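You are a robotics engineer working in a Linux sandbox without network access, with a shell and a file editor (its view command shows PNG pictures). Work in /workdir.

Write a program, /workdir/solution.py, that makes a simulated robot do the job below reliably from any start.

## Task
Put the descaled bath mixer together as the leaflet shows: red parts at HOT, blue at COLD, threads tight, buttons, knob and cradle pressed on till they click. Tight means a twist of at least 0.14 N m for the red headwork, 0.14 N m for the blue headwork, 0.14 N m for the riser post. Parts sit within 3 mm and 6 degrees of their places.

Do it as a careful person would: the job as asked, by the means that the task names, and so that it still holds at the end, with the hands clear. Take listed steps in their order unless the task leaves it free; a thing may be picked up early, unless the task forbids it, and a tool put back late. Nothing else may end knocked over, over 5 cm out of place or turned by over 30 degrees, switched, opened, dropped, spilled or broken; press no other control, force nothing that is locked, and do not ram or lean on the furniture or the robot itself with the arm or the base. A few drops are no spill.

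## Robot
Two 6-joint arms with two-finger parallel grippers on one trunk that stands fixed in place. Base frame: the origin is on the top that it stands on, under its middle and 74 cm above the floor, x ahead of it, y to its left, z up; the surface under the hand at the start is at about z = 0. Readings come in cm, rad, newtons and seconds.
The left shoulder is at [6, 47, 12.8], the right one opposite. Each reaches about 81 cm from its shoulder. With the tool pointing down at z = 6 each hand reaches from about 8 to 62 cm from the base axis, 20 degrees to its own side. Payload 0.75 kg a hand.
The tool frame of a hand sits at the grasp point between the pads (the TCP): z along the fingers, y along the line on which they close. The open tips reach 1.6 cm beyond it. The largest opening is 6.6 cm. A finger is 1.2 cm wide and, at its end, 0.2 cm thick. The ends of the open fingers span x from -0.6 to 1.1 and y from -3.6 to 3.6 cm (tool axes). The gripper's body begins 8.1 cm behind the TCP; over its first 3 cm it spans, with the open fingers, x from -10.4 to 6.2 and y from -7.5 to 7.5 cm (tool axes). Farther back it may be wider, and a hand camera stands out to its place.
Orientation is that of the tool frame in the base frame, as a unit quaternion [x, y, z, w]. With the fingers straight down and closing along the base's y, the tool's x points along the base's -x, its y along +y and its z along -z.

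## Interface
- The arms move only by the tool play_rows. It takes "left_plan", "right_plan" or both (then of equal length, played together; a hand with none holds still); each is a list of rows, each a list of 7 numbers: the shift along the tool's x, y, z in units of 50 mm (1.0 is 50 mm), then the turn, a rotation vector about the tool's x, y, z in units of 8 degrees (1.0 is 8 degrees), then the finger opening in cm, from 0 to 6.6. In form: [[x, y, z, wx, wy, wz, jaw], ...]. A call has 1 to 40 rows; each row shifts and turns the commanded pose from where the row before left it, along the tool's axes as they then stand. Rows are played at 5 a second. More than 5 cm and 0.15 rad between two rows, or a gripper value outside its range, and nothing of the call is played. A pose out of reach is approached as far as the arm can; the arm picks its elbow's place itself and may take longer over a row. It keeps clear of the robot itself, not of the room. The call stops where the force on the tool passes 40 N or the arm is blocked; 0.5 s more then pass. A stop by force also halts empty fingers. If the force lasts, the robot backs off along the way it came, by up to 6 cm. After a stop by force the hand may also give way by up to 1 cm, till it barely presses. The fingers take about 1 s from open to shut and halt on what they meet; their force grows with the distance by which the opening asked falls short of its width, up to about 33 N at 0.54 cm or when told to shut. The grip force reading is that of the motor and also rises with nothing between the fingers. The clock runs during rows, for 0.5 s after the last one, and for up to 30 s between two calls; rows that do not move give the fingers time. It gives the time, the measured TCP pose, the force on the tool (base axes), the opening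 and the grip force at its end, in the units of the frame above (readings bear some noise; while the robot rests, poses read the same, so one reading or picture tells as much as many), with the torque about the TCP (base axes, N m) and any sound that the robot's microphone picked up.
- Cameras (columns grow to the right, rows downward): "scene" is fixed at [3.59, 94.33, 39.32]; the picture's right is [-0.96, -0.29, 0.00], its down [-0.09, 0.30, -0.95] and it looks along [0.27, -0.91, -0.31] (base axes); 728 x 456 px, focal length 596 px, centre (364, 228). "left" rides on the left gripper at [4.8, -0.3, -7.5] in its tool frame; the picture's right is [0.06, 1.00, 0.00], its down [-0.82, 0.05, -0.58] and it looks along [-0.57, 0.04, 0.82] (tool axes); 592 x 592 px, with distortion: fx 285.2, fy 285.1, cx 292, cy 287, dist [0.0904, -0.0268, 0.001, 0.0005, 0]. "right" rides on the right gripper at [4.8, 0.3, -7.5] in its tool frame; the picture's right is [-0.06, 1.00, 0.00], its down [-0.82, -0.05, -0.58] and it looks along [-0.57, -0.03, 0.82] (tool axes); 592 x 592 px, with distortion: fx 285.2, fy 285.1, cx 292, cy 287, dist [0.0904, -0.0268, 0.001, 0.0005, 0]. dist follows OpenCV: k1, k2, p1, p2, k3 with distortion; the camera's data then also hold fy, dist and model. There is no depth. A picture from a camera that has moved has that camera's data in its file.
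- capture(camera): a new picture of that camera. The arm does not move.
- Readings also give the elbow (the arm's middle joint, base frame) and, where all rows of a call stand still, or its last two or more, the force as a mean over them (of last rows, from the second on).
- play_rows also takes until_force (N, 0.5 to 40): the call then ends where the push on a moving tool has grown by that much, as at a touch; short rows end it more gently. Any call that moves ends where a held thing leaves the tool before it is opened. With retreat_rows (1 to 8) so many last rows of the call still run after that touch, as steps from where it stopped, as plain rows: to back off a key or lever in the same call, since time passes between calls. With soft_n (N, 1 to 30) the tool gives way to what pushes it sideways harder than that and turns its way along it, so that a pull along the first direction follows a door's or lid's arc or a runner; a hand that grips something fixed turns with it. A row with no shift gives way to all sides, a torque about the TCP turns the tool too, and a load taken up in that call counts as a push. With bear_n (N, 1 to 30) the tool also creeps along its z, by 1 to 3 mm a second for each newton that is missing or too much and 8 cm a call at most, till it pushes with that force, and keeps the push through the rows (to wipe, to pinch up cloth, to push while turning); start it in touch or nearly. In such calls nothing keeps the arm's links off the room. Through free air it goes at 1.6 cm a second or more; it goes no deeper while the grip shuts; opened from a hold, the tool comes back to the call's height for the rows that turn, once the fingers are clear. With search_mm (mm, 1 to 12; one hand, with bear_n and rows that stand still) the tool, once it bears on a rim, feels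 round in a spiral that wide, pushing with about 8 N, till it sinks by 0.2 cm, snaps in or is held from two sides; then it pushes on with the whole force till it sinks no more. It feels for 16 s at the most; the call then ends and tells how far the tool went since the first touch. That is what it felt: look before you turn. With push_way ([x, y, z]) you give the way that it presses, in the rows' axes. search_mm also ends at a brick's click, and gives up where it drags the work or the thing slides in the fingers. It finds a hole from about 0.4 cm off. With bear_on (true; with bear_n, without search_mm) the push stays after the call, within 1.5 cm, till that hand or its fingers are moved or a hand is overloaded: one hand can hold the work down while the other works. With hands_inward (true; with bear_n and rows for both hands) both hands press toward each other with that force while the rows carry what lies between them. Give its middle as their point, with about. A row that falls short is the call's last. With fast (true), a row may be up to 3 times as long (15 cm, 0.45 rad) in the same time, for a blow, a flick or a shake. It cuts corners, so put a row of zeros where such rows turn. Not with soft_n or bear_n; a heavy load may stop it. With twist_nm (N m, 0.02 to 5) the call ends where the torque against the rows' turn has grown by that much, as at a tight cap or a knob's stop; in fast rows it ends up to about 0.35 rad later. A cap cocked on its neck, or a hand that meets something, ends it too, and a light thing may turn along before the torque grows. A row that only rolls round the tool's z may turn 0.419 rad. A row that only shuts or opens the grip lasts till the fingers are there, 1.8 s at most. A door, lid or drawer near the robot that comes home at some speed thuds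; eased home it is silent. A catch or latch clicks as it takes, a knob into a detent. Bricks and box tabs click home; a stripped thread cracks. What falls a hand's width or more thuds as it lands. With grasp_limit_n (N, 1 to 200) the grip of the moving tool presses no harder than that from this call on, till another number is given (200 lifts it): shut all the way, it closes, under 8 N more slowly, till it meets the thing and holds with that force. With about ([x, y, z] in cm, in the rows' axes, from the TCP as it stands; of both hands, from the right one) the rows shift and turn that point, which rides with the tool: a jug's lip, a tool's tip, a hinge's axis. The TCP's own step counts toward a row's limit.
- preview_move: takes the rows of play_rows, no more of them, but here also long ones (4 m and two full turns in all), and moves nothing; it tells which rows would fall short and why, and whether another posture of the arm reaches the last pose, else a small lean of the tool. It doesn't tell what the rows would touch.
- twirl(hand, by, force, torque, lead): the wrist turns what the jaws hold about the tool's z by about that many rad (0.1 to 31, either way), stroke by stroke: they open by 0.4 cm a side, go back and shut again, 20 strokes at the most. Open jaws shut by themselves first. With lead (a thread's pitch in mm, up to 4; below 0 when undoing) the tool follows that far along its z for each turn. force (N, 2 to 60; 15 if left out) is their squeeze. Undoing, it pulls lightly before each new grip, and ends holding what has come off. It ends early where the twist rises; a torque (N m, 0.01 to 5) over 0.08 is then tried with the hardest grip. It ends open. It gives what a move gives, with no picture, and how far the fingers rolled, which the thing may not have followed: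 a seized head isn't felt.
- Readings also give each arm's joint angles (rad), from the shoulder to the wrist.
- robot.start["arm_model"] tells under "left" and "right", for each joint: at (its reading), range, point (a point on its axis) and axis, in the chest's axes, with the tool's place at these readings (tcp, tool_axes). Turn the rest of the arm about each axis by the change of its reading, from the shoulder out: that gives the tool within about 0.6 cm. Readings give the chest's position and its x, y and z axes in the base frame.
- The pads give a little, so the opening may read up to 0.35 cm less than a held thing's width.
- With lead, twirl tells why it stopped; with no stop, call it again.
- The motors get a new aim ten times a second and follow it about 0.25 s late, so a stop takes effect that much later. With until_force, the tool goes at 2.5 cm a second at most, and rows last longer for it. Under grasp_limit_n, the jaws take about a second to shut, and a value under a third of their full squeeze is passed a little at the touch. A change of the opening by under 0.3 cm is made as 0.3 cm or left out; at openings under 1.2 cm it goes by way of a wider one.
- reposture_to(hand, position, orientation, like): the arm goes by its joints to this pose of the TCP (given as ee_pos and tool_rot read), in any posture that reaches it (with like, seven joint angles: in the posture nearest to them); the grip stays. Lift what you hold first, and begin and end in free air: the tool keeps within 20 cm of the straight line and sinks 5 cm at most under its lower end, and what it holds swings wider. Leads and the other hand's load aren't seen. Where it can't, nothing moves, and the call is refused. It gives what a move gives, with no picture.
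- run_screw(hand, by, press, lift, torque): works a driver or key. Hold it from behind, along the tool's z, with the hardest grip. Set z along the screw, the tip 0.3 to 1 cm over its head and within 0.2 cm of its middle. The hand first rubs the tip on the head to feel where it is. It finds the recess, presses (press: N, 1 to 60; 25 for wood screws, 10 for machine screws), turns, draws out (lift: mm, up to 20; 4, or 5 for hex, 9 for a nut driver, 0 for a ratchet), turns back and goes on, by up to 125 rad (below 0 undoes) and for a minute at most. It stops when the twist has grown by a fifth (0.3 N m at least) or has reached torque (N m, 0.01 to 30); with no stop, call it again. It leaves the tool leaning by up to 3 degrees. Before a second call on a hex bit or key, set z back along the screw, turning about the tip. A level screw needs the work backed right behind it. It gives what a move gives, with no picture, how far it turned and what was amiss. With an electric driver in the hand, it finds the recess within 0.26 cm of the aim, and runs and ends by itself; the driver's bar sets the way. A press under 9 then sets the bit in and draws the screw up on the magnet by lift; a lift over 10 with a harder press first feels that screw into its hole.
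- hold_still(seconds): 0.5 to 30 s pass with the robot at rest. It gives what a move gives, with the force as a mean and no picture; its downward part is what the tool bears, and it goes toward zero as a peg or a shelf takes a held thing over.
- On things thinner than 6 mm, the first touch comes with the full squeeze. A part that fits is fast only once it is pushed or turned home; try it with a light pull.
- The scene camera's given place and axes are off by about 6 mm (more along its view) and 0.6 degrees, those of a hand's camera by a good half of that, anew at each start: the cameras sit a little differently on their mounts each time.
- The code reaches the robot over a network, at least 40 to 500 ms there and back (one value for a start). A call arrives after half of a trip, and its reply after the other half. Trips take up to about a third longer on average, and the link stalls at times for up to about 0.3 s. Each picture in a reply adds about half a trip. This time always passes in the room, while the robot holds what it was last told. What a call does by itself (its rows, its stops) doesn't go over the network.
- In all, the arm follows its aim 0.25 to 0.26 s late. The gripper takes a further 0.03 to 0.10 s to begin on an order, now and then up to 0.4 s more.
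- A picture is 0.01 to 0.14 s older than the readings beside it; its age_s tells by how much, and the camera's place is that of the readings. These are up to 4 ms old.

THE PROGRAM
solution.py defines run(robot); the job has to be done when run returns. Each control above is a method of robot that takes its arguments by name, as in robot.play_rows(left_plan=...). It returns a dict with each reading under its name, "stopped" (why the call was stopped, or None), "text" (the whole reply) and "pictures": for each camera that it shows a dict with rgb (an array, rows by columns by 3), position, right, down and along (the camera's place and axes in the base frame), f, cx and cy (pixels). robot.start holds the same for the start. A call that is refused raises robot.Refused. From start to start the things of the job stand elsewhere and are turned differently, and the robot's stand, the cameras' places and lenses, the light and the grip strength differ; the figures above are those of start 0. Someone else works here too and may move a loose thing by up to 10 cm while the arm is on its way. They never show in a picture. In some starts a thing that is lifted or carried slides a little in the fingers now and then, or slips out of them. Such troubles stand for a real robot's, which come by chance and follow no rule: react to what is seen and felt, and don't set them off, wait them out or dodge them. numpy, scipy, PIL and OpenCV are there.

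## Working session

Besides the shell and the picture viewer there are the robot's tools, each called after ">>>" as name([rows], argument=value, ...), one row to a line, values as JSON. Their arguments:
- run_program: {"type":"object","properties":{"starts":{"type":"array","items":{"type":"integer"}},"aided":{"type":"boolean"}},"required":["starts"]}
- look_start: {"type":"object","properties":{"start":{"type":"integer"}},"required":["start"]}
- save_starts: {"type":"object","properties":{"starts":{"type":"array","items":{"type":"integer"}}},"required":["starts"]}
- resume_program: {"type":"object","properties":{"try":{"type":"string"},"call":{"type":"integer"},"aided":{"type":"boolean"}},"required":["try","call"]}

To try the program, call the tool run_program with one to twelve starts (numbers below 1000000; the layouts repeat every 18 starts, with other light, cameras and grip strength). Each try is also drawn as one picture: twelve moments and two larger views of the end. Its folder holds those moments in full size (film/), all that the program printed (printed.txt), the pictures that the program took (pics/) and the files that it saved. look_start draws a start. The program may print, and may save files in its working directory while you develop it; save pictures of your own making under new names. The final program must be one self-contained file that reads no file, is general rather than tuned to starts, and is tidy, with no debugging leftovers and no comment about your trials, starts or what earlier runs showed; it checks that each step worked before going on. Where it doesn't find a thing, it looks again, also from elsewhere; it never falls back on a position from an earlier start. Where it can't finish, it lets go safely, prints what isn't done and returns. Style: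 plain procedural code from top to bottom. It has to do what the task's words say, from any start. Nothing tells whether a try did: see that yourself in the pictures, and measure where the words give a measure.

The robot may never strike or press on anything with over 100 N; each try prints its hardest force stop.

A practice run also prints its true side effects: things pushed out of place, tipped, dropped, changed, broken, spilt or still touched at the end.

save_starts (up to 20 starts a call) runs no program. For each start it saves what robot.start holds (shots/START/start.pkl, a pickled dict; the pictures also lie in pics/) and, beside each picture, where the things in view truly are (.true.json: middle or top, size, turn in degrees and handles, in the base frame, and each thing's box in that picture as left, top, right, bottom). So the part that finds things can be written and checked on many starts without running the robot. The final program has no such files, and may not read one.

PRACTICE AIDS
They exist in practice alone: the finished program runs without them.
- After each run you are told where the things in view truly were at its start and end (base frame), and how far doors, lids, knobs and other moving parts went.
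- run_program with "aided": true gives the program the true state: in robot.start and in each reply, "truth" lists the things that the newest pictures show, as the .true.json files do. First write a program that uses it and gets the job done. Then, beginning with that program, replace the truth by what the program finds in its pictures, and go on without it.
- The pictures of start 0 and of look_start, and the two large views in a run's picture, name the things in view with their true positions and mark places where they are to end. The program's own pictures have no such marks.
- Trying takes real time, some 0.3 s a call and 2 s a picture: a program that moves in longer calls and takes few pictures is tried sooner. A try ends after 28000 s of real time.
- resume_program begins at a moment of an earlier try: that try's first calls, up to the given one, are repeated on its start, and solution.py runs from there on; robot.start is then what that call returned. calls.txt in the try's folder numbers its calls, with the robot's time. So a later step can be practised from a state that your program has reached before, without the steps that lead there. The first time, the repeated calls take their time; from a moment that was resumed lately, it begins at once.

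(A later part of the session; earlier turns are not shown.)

View /workdir/v/a.png

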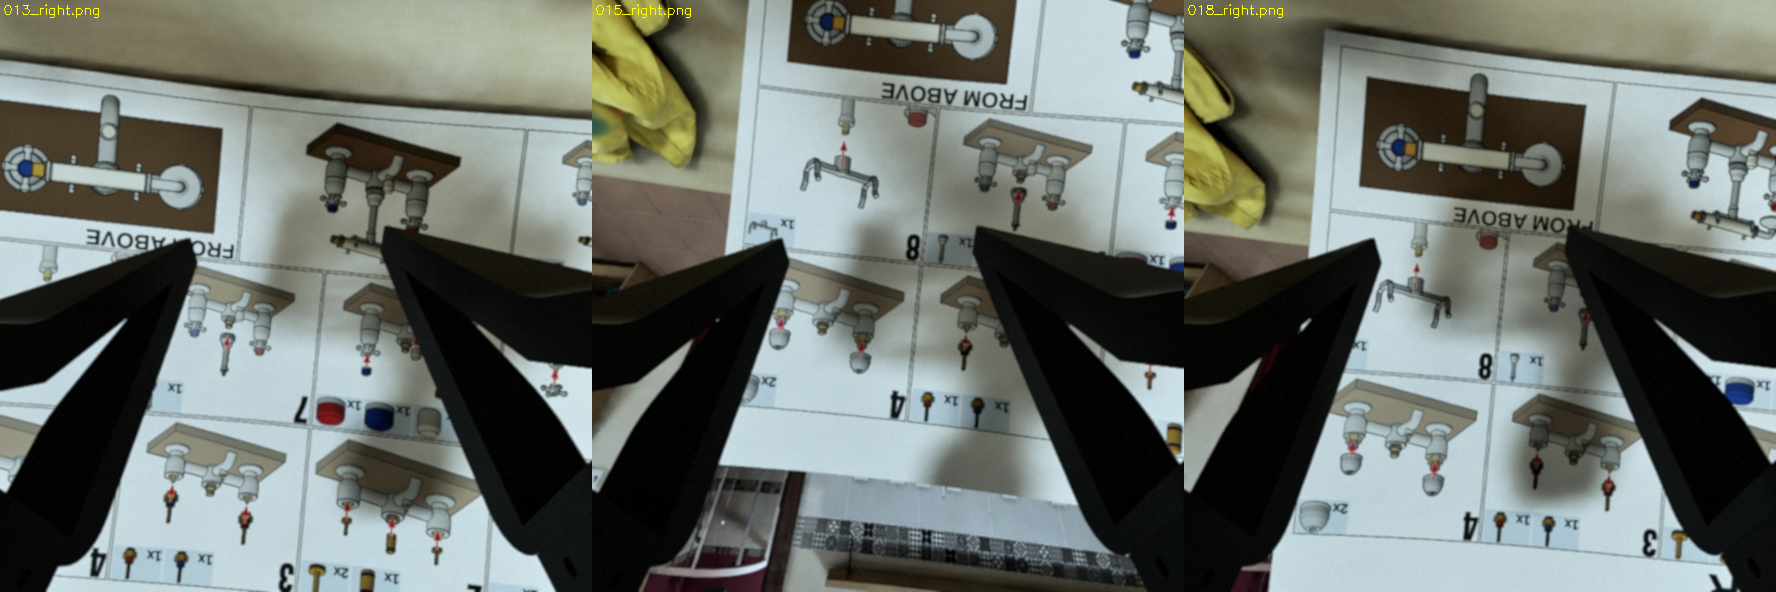

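```bash
cd /workdir && ls -la && wc -l src/* && cat src/p1_arm.py
```

```text
total 20780
drwxr-xr-x  9 agent agent     4096 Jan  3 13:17 .
drwxr-xr-x 22 root  root      4096 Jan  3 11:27 ..
drwxr-xr-x  2 agent agent     4096 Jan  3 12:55 __pycache__
-rw-r--r--  1 agent agent     1280 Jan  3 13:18 a.txt
-rw-r--r--  1 agent agent     1147 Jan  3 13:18 b.txt
-rw-r--r--  1 agent agent     1366 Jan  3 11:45 base0.py
-rw-r--r--  1 agent agent     1484 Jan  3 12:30 boot.py
-rw-r--r--  1 agent agent      826 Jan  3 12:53 build.py
-rw-r--r--  1 agent agent      916 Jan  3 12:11 crops.py
-rw-r--r--  1 agent agent     1490 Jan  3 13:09 crops2.py
-rw-r--r--  1 agent agent     2263 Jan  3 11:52 dev0.py
-rw-r--r--  1 agent agent     1290 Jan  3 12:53 devhook.py
-rw-r--r--  1 agent agent     2769 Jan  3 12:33 errm.py
-rw-r--r--  1 agent agent 21039790 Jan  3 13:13 fing.pkl
-rw-r--r--  1 agent agent     1242 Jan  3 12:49 fr.py
-rw-r--r--  1 agent agent      917 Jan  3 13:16 inst_button.pkl
-rw-r--r--  1 agent agent      531 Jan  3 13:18 inst_cradle.pkl
-rw-r--r--  1 agent agent      917 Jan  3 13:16 inst_handle.pkl
-rw-r--r--  1 agent agent      565 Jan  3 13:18 inst_handset.pkl
-rw-r--r--  1 agent agent      917 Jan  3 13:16 inst_headwork.pkl
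-rw-r--r--  1 agent agent      917 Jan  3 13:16 inst_jumper.pkl
-rw-r--r--  1 agent agent      531 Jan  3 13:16 inst_knob.pkl
-rw-r--r--  1 agent agent      769 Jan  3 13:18 inst_mixer.pkl
-rw-r--r--  1 agent agent      531 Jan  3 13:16 inst_piston.pkl
-rw-r--r--  1 agent agent      531 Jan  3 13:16 inst_riser.pkl
-rw-r--r--  1 agent agent      917 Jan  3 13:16 inst_shroud.pkl
-rw-r--r--  1 agent agent     1930 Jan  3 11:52 kin.py
-rw-r--r--  1 agent agent      411 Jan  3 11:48 kin0.py
-rw-r--r--  1 agent agent     4187 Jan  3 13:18 lib.py
-rw-r--r--  1 agent agent     1340 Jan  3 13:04 m_fric.py
-rw-r--r--  1 agent agent     1504 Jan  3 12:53 m_survey.py
-rw-r--r--  1 agent agent      808 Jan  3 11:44 mont.py
drwxr-xr-x  2 agent agent     4096 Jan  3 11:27 pics
-rw-r--r--  1 agent agent     5706 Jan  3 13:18 refine.py
drwxr-xr-x 22 agent agent     4096 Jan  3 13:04 runs
-rw-r--r--  1 agent agent     5416 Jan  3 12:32 sfm.py
drwxr-xr-x 20 agent agent     4096 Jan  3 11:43 shots
-rw-r--r--  1 agent agent    22969 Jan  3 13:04 solution.py
drwxr-xr-x  2 agent agent     4096 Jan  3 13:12 src
drwxr-xr-x  3 agent agent     4096 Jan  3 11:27 start0
-rw-r--r--  1 agent agent      181 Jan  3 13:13 t_c.py
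-rw-r--r--  1 agent agent      497 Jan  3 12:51 t_cal.py
-rw-r--r--  1 agent agent     2198 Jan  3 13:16 t_e.py
-rw-r--r--  1 agent agent      757 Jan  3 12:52 t_fing.py
-rw-r--r--  1 agent agent      850 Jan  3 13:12 t_fing2.py
-rw-r--r--  1 agent agent     2077 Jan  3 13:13 t_fing3.py
-rw-r--r--  1 agent agent      497 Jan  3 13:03 t_fr.py
-rw-r--r--  1 agent agent     1120 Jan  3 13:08 t_grip.py
-rw-r--r--  1 agent agent      708 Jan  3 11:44 tab.py
drwxr-xr-x  2 agent agent     4096 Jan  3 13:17 v
  186 src/p1_arm.py
  133 src/p2_motion.py
  216 src/p3_calib.py
  149 src/p4_shapes.py
  163 src/p5_fit.py
  847 total
"""Puts the bath mixer together with two arms and their hand cameras.

Lengths are in cm and angles in rad.  A pose is a pair (position, rotation matrix).
"""
import cv2
import numpy as np
from scipy.linalg import block_diag
from scipy.spatial.transform import Rotation

HANDS = ("left", "right")
OPEN = 6.6
UP = np.array([0.0, 0.0, 1.0])
EYE = np.eye(3)
DOWN = np.diag([-1.0, 1.0, -1.0])
ORIGIN = (np.zeros(3), EYE)
ARM = {hand: {} for hand in HANDS}
JOB = {}


# ---------------------------------------------------------------- geometry

def vec(*values):
    return np.array(values, float)


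def norm(v):
    return np.linalg.norm(v, axis=-1)


def unit(v):
    return v / np.maximum(norm(v), 1e-12)[..., None]


def rot_x(a):
    c, s = np.cos(a), np.sin(a)
    return np.array([[1, 0, 0], [0, c, -s], [0, s, c]])


def rot_y(a):
    c, s = np.cos(a), np.sin(a)
    return np.array([[c, 0, s], [0, 1, 0], [-s, 0, c]])


def rot_z(a):
    c, s = np.cos(a), np.sin(a)
    return np.array([[c, -s, 0], [s, c, 0], [0, 0, 1]])


def rot(v):
    return cv2.Rodrigues(np.array(v, float))[0]


def rotvec(R):
    return Rotation.from_matrix(R).as_rotvec()


def swing(a, b):
    """The shortest rotation that takes direction a to direction b."""
    axis = np.cross(a, b)
    if norm(axis) < 1e-9:
        return EYE if a @ b > 0 else rot(np.pi * unit(np.cross(a, vec(0.6, 0.7, 0.4))))
    return rot(unit(axis) * np.arctan2(norm(axis), a @ b))


def angle(a, b):
    return np.arctan2(norm(np.cross(a, b)), a @ b)


def chain(a, b):
    return a[0] + a[1] @ b[0], a[1] @ b[1]


def inverse(a):
    return -a[1].T @ a[0], a[1].T


def carry(pose, points):
    return points @ pose[1].T + pose[0]


def local(pose, points):
    return (points - pose[0]) @ pose[1]


def shifted(pose, by):
    return pose[0] + by, pose[1]


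def nudged(pose, step):
    return pose[0] + step[:3], rot(step[3:]) @ pose[1]


def gap(a, b):
    """The shift and the turn that lead from pose b to pose a."""
    return np.r_[a[0] - b[0], rotvec(a[1] @ b[1].T)]


def lever(r):
    """Maps a shift and a turn about some point to those about a point r away from it."""
    A = np.eye(6)
    A[:3, 3:] = np.cross(EYE, r).T
    return A


# ---------------------------------------------------------------- the arms' kinematics

def read_arm_model(start):
    for hand in HANDS:
        model = start["arm_model"][hand]
        used = [j for j in range(7) if any(model["axis"][j])]
        frame, points, signs = ORIGIN, [], []
        for j, way in zip(used, (2, 1, 1, 2, 1, 2)):
            point, axis = vec(*model["point"][j]), unit(vec(*model["axis"][j]))
            points.append(carry(frame, point))
            signs.append(np.sign(frame[1][way] @ axis))
            back = rot(-axis * model["at"][j])
            frame = chain(frame, (point - back @ point, back))
        limits = np.array(model["range"])[used]
        ARM[hand].update(
            shoulder=vec(*start["chest position"]) + points[1], upper=(points[2] - points[1]) * vec(1, 0, 1),
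            fore=norm(points[4] - points[2]), hand=norm(carry(frame, vec(*model["tcp"])) - points[4]),
            used=used, signs=vec(*signs), low=limits[:, 0], high=limits[:, 1],
            cal=np.zeros(24), play=np.zeros(6), finger_shift=np.zeros(3))


def links(hand, q):
    """The tool's pose, and each joint's axis and a point on it."""
    arm = ARM[hand]
    waist = rot_z(q[0])
    elbow = arm["shoulder"] + waist @ rot_y(q[1]) @ arm["upper"]
    fore = waist @ rot_y(q[1] + q[2]) @ rot_z(q[3])
    wrist = elbow + arm["fore"] * fore[:, 2]
    R = fore @ rot_y(q[4]) @ rot_z(q[5])
    axes = np.array([UP, waist[:, 1], waist[:, 1], fore[:, 2], fore[:, 1], R[:, 2]])
    points = np.array([arm["shoulder"], arm["shoulder"], elbow, wrist, wrist, wrist])
    return (wrist + arm["hand"] * R[:, 2], R), axes, points


def forward(hand, q):
    return links(hand, q)[0]


def jacobian(hand, q, point=None):
    pose, axes, points = links(hand, q)
    return np.vstack([np.cross(axes, (pose[0] if point is None else point) - points).T, axes.T])


def solve(hand, pose):
    """The joint angles for a tool pose, elbow up; None when it is too far."""
    arm = ARM[hand]
    w = pose[0] - arm["hand"] * pose[1][:, 2] - arm["shoulder"]
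    upper, fore = norm(arm["upper"]), arm["fore"]
    c = (w @ w - upper ** 2 - fore ** 2) / (2 * upper * fore)
    if abs(c) > 1:
        return None
    bend, crank = np.arccos(c), np.arctan2(arm["upper"][0], arm["upper"][2])
    waist = np.arctan2(w[1], w[0])
    lift = np.arctan2(np.hypot(w[0], w[1]), w[2]) - np.arctan2(fore * np.sin(bend), upper + fore * c)
    M = (rot_z(waist) @ rot_y(lift + bend)).T @ pose[1]
    return vec(waist, lift - crank, bend + crank, np.arctan2(M[1, 2], M[0, 2]),
               np.arccos(np.clip(M[2, 2], -1, 1)), np.arctan2(M[2, 1], -M[2, 0]))


def weight_torques(hand, q):
    """Roughly what the arm's own weight loads each joint with, in N m."""
    pose, axes, points = links(hand, q)
    spots = np.array([0.3 * points[1] + 0.7 * points[2], 0.65 * points[2] + 0.35 * points[3],
                      0.15 * points[2] + 0.85 * points[3], carry(pose, vec(0, 0, -15)), carry(pose, vec(-1, 0, -10))])
    kilos = np.triu(np.ones((6, 5)), -1) * vec(0.8, 0.3, 0.4, 0.1, 0.6)
    moments = kilos @ spots - kilos.sum(1)[:, None] * points
    return 0.0981 * (moments[:, 0] * axes[:, 1] - moments[:, 1] * axes[:, 0])


def joint_error(hand, q, play):
    """How far the joints truly are from their readings: offset, sag under weight, and backlash."""
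    cal = ARM[hand]["cal"]
    return cal[:6] + cal[6:12] * weight_torques(hand, q) + cal[12:18] * play


def true_tool(hand, q, play):
    return forward(hand, q + joint_error(hand, q, play))


def camera_mount(hand):
    arm = ARM[hand]
    return nudged(arm["mount"], arm["cal"][18:])
```

```bash
cd /workdir && cat src/p2_motion.py && cat src/p3_calib.py
```

```text
# ---------------------------------------------------------------- moving the arms
# The joints are soft and have friction: a joint only follows once its command is a band's width
# ahead of it.  "lag" is how far each command is ahead, and every move makes up for it.

STIFFNESS = vec(43, 265, 227, 10.4, 37, 10.4)


def friction(hand, q):
    """The middle and the half width of the band by which each command may lead its joint."""
    load = weight_torques(hand, q)
    return (vec(0, -2.9 * load[1], 0, 22 * load[3], 5 * load[4], 0) / 1000,
            vec(1.8, 9.5 + 1.7 * abs(load[1]), 9.5, 3.8, 6.5, 5.5) / 1000)


def take_readings(reply):
    for hand in HANDS:
        arm = ARM[hand]
        q = solve(hand, read_pose(hand, reply))
        joints = vec(*reply[hand + "_joint angles"])[arm["used"]] * arm["signs"]
        q = joints if q is None or abs(q - joints).max() > 0.02 else q
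        arm["play"] = np.clip(arm["play"] + (q - arm.get("q", q)) / 0.003, -1, 1)
        arm.update(q=q, opening=reply[hand + "_opening"], force=vec(*reply[hand + "_ft_force"]),
                   torque=vec(*reply[hand + "_torque"]))
    JOB["reply"] = reply


def tool(hand):
    """Where the tool truly is."""
    return true_tool(hand, ARM[hand]["q"], ARM[hand]["play"])


def joints_for(hand, pose):
    """The joint readings at which the tool truly is at this pose."""
    q = solve(hand, pose)
    if q is None:
        return None
    return q - joint_error(hand, q - ARM[hand]["cal"][:6], ARM[hand]["play"])


def send(hand, aims, jaw=None, **options):
    """Plays a row for each commanded set of joint angles."""
    arm = ARM[hand]
    arm["jaw"] = arm["jaw"] if jaw is None else float(np.clip(jaw, 0, OPEN))
    last = arm["q"] + friction(hand, arm["q"])[0] + arm["lag"]
    pose, rows = forward(hand, last), []
    for aim in aims:
        whole = gap(forward(hand, aim), pose)
        count = int(max(norm(whole[:3]) / 4.0, norm(whole[3:]) / 0.125)) + 1
        if abs(aim - last)[:5].max() < 1e-9:
            count = int(abs(aim - last)[5] / 0.3) + 1
        for k in range(1, count + 1):
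            new = forward(hand, last + (aim - last) * k / count)
            step = chain(inverse(pose), new)
            rows.append([*map(float, np.r_[step[0] / 5, np.degrees(rotvec(step[1])) / 8]), arm["jaw"]])
            pose = new
        last = aim
    for k in range(0, len(rows), 40):
        reply = JOB["robot"].play_rows(**{hand + "_plan": rows[k:k + 40]}, **options)
        take_readings(reply)
        if reply["stopped"]:
            dbg("stopped", reply["stopped"])  #DEV
            arm["lag"] = np.zeros(6)
            return False
    arm["lag"] = last - arm["q"] - friction(hand, arm["q"])[0]
    return True


def follow(hand, path, jaw=None, rest=1, free=True, least=0.0006, **options):
    """Takes the joints through a list of readings, making up for their friction."""
    arm = ARM[hand]
    at, aims = arm["q"].copy(), []
    side = np.clip(arm["lag"] / friction(hand, at)[1], -1, 1)
    moved = np.zeros(6, bool)
    for q in path:
        moves = abs(q - at) > least
        side, at, moved = np.where(moves, np.sign(q - at), side), np.where(moves, q, at), moved | moves
        middle, band = friction(hand, at)
        aims.append(at + middle + side * band)
    start = arm["q"]
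    done = send(hand, aims + aims[-1:] * rest, jaw, **options)
    dbg("follow", hand, np.round(1000 * (arm["q"] - start)), np.round(1000 * (arm["q"] - at), 1), level=2)  #DEV
    if done and free:
        went = moved & (abs(arm["q"] - start) > 0.0012) | (abs(arm["lag"]) > band) & (abs(arm["lag"]) < band + 0.02)
        arm["lag"] = np.where(went, np.where(moved, side, np.sign(arm["lag"])) * band, arm["lag"])
    return done


def joint_line(hand, start, end):
    count = 1
    while True:
        path = [start + (end - start) * k / count for k in range(count + 1)]
        poses = [forward(hand, q) for q in path]
        steps = np.array([gap(a, b) for a, b in zip(poses, poses[1:])])
        over = max(norm(steps[:, :3]).max() / 3.2, norm(steps[:, 3:]).max() / 0.11)
        if over <= 1:
            return path[1:]
        count = max(count + 1, int(count * over))


def straight_line(hand, start, end, step=1.5):
    """Joint readings along a straight line between two true poses; None where it leaves the arm's reach."""
    whole = gap(end, start)
    count = int(max(norm(whole[:3]) / step, norm(whole[3:]) / 0.08)) + 1
    path = [joints_for(hand, nudged(start, whole * k / count)) for k in range(1, count + 1)]
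    return None if any(q is None for q in path) else path


def set_jaw(hand, opening, **options):
    arm = ARM[hand]
    aim = arm["q"] + friction(hand, arm["q"])[0] + arm["lag"]
    send(hand, [aim, aim], opening, **options)


def look(hand):
    reply = JOB["robot"].capture(camera=hand)
    return make_view(hand, reply["pictures"][hand], ARM[hand]["opening"])


def begin(robot):
    JOB["robot"] = robot
    read_arm_model(robot.start)
    take_readings(robot.start)
    for hand in HANDS:
        read_camera(hand, robot.start)
        ARM[hand].update(lag=np.zeros(6), jaw=min(OPEN, ARM[hand]["opening"]))


def camera_at(hand, place, yaw, lean=0.0, side=0.0):
    """The tool pose with the camera at a place, looking toward yaw, leaning up and sideways."""
    R = rot_z(yaw) @ rot_y(-lean) @ rot_x(side) @ DOWN
    return place - R @ ARM[hand]["mount"][0], R


# ---------------------------------------------------------------- pictures and self-calibration

CAL_SPREAD = np.r_[0.02, 0.02, 0.02, 0.07, 0.04, 0.07,
                   1e-5, 0.002, 0.005, 0.012, 0.012, 1e-5,
                   [0.0015] * 6, [0.3] * 3, [0.004] * 3]
VIEW_SPREAD = np.r_[[0.04] * 3, [0.0015] * 3]


def read_pose(hand, reply):
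    return vec(*reply[hand + "_ee_pos"]), Rotation.from_quat(reply[hand + "_tool_rot"]).as_matrix()


def picture_pose(picture):
    axes = np.array([picture["right"], picture["down"], picture["along"]]).T
    return vec(*picture["position"]), Rotation.from_matrix(axes).as_matrix()


def read_camera(hand, start):
    picture = start["pictures"][hand]
    height, width = picture["rgb"].shape[:2]
    K = np.array([[picture["f"], 0, picture["cx"]], [0, picture.get("fy", picture["f"]), picture["cy"]], [0, 0, 1]])
    ideal = K.copy()
    ideal[1, 1] = K[0, 0]
    maps = cv2.initUndistortRectifyMap(K, vec(*picture.get("dist", [0] * 5)), None, ideal, (width, height), cv2.CV_32FC1)
    ARM[hand].update(
        mount=chain(inverse(read_pose(hand, start)), picture_pose(picture)), f=K[0, 0], centre=K[:2, 2], maps=maps,
        inside=(maps[0] > 2) & (maps[0] < width - 3) & (maps[1] > 2) & (maps[1] < height - 3))


def make_view(hand, picture, jaw):
    arm = ARM[hand]
    view = {"hand": hand, "jaw": jaw, "play": arm["play"].copy(),
            "q": solve(hand, chain(picture_pose(picture), inverse(arm["mount"]))),
            "rgb": cv2.remap(picture["rgb"], *arm["maps"], cv2.INTER_CUBIC, borderMode=cv2.BORDER_REPLICATE)}
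    view["camera"] = expected_camera(view)
    return view


def expected_camera(view):
    return chain(true_tool(view["hand"], view["q"], view["play"]), camera_mount(view["hand"]))


def project(view, points):
    """Pixels and depths of points that are given in the camera's frame."""
    arm = ARM[view["hand"]]
    depth = np.maximum(points[..., 2], 0.5)
    return arm["f"] * points[..., :2] / depth[..., None] + arm["centre"], depth


def sight(view, pixels):
    """The directions in which pixels look, in the base frame."""
    arm = ARM[view["hand"]]
    flat = (pixels - arm["centre"]) / arm["f"]
    return unit(np.concatenate([flat, np.ones_like(flat[..., :1])], -1) @ view["camera"][1].T)


def find_features(view):
    grey = cv2.cvtColor(view["rgb"], cv2.COLOR_RGB2GRAY)
    free = cv2.erode(clear_pixels(view).astype(np.uint8), np.ones((21, 21), np.uint8))
    spots, looks = cv2.SIFT_create(1500, contrastThreshold=0.012).detectAndCompute(grey, free)
    view["spots"] = np.array([spot.pt for spot in spots]) - 0.25
    view["looks"] = np.sqrt(looks / looks.sum(1, keepdims=True))


def match_features(a, b):
    alike = a["looks"] @ b["looks"].T
    i, j = np.arange(len(alike)), alike.argmax(1)
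    best, mutual = alike[i, j], alike.argmax(0)[j] == i
    alike[i, j] = 0
    good = mutual & (1 - best < 0.64 * (1 - alike.max(1)))
    return i[good], j[good]


def link_features(views, matches, tolerance):
    """Groups the matches that agree with the cameras' places into tracks of one point each."""
    parent = {}

    def root(node):
        while parent.setdefault(node, node) != node:
            node = parent[node]
        return node

    for (a, b), (i, j) in matches.items():
        one, two = sight(views[a], views[a]["spots"][i]), sight(views[b], views[b]["spots"][j])
        base = unit(views[a]["camera"][0] - views[b]["camera"][0])
        n1, n2 = np.cross(one, base), np.cross(two, base)
        miss = (n1 * two).sum(1) / np.sqrt((n1 ** 2 + n2 ** 2).sum(1))
        good = (abs(miss) < tolerance) & ((two - one) @ base > -tolerance) & ((n1 * n2).sum(1) > 0)
        i, j = i[good], j[good]
        if tolerance > 0.05:
            if len(i) < 12:
                continue
            rays = [local(views[k]["camera"], views[k]["camera"][0] + r[good]) for k, r in ((a, one), (b, two))]
            agree = cv2.findEssentialMat(*[r[:, :2] / r[:, 2:] for r in rays], EYE, cv2.RANSAC, 0.999, 0.0035)[1]
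            if agree is None or agree.sum() < 12:
                continue
            i, j = i[agree[:, 0] > 0], j[agree[:, 0] > 0]
        for m, n in zip(i, j):
            parent[root((a, m))] = root((b, n))
    tracks = {}
    for node in list(parent):
        tracks.setdefault(root(node), []).append(node)
    least = 3 if tolerance > 0.005 else 2
    return [track for track in tracks.values() if len(track) >= least and len({k for k, _ in track}) == len(track)]


def calibration_slopes(view):
    """How the camera's pose depends on the calibration of its arm."""
    hand, q = view["hand"], view["q"]
    J = jacobian(hand, q + joint_error(hand, q, view["play"]), view["camera"][0])
    R = true_tool(hand, q, view["play"])[1]
    return np.hstack([J, J * weight_torques(hand, q), J * view["play"], block_diag(R, R)])


def adjust_bundle(views, tracks, rounds, widest):
    """Fits the cameras' poses, the points seen and both arms' calibrations to the tracks."""
    seen = np.array([k for track in tracks for k, _ in track])
    which = np.array([n for n, track in enumerate(tracks) for _ in track])
    pixels = np.array([views[k]["spots"][i] for track in tracks for k, i in track])
    f = np.array([ARM[view["hand"]]["f"] for view in views])[seen, None]
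    flat = (pixels - np.array([ARM[view["hand"]]["centre"] for view in views])[seen]) / f
    count, size = len(views), 30.0
    middle = np.mean([view["camera"][0] for view in views], 0)

    def cameras():
        return ((np.array([view["camera"][0] for view in views])[seen] - middle) / size,
                np.array([view["camera"][1] for view in views])[seen])

    def total(index, values, length):
        out = np.zeros((length,) + values.shape[1:])
        np.add.at(out, index, values)
        return out

    C, R = cameras()
    rays = unit(np.einsum("nij,nj->ni", R, np.c_[flat, np.ones(len(flat))]))
    first = np.unique(which, return_index=True)[1]
    guesses = C[first, None] + rays[first, None] * np.geomspace(0.25, 15, 16)[:, None]
    miss = total(which, norm(unit(guesses[which] - C[:, None]) - rays[:, None]), len(tracks))
    X = unit(np.c_[guesses[np.arange(len(tracks)), miss.argmin(1)], np.ones(len(tracks))])
    for turn in range(rounds):
        C, R = cameras()
        w = X[which, :3] - C * X[which, 3:]
        y = np.einsum("nji,nj->ni", R, w)
        y[:, 2] = np.maximum(y[:, 2], 1e-3)
        error = f * (y[:, :2] / y[:, 2:] - flat)
        slope = np.concatenate([np.eye(2) / y[:, 2, None, None], -(y[:, :2] / y[:, 2:] ** 2)[:, :, None]], 2)
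        slope = f[:, None] * slope @ R.transpose(0, 2, 1)
        width = max(0.6, widest * 0.7 ** turn)
        weight = 1 / np.sqrt(width ** 2 + (error ** 2).sum(1))[:, None, None]
        Jc = weight * np.concatenate([-slope * X[which, 3, None, None] / size, np.cross(slope, w[:, None])], 2)
        Jp = weight * np.concatenate([slope, -slope @ C[:, :, None]], 2)
        r = weight * error[:, :, None]
        JcT, JpT = Jc.transpose(0, 2, 1), Jp.transpose(0, 2, 1)
        give = np.linalg.inv(total(which, JpT @ Jp, len(X)) + 1e4 * X[:, :, None] * X[:, None] + 10 * np.eye(4))
        pull = total(which, JpT @ r, len(X))
        B, BG = np.zeros((2, count, 6, len(X), 4))
        B[seen, :, which] = JcT @ Jp
        BG[seen, :, which] = JcT @ Jp @ give[which]
        B, BG = B.reshape(6 * count, -1), BG.reshape(6 * count, -1)
        spread = np.tile(CAL_SPREAD, 2)
        H = block_diag(block_diag(*total(seen, JcT @ Jc, count)) - BG @ B.T, np.diag(spread ** -2))
        g = np.r_[total(seen, JcT @ r, count).ravel() - BG @ pull.ravel(),
                  np.concatenate([ARM[hand]["cal"] for hand in HANDS]) / spread ** 2]
        for k, view in enumerate(views):
            A, at = np.zeros((6, len(g))), 6 * count + 24 * HANDS.index(view["hand"])
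            A[:, 6 * k:6 * k + 6], A[:, at:at + 24] = np.eye(6), -calibration_slopes(view)
            A /= VIEW_SPREAD[:, None]
            H += A.T @ A
            g += A.T @ (gap(view["camera"], expected_camera(view)) / VIEW_SPREAD)
        for k, hand in enumerate(HANDS):
            if "mount_seen" in ARM[hand]:
                at = slice(6 * count + 24 * k + 18, 6 * count + 24 * k + 24)
                value, firmness = ARM[hand]["mount_seen"]
                H[at, at] += firmness
                g[at] += firmness @ (ARM[hand]["cal"][18:] - value)
        step = -np.linalg.solve(H, g)
        X = unit(X - (give @ (pull + (B.T @ step[:6 * count]).reshape(-1, 4, 1)))[:, :, 0])
        for view, part in zip(views, step[:6 * count].reshape(-1, 6)):
            view["camera"] = nudged(view["camera"], part)
        for hand, part in zip(HANDS, step[6 * count:].reshape(2, -1)):
            ARM[hand]["cal"] = ARM[hand]["cal"] + part
    JOB["cal_cov"] = np.linalg.inv(H)[6 * count:, 6 * count:]  #DEV
    return np.bincount(seen[norm(error) < 1.2], minlength=count)


def calibrate(views):
    """Finds the arms' errors from what the pictures have in common; tells each picture's support."""
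    for view in views:
        if "spots" not in view:
            find_features(view)
    matches = {(a, b): match_features(views[a], views[b]) for a in range(len(views)) for b in range(a)}
    for tolerance, rounds, widest in ((0.2, 16, 30), (0.015, 10, 6), (0.004, 8, 3)):
        tracks = link_features(views, matches, tolerance)
        if len(tracks) < 30:
            return np.zeros(len(views))
        support = adjust_bundle(views, tracks, rounds, widest)
        for hand in HANDS:
            if "mount_seen" not in ARM[hand]:
                sight_fingers(hand, [view for view in views if view["hand"] == hand])
    for view in views:
        del view["clear"]
    return support


SURVEY = ((13, 30, 29, 0, -5, 0), (19, 37, 27, -90, 5, 10), (27, 33, 30, 0, -12, -12), (37, 40, 28, -60, -5, 0),
          (41, 30, 29, 30, -15, 0), (40, 25, 27, 122, -5, -8), (29, 13, 28, 80, 0, 0), (21, 7, 29, 5, -8, 0),
          (29, 13, 29, -65, -5, 5))


def survey_poses(hand):
    """Views over the hand's half of the table that also work all of its joints."""
    s = np.sign(ARM[hand]["shoulder"][1])
    return [camera_at(hand, vec(x, s * y, z), *np.radians([s * yaw, lean, s * side]))
            for x, y, z, yaw, lean, side in SURVEY]
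```

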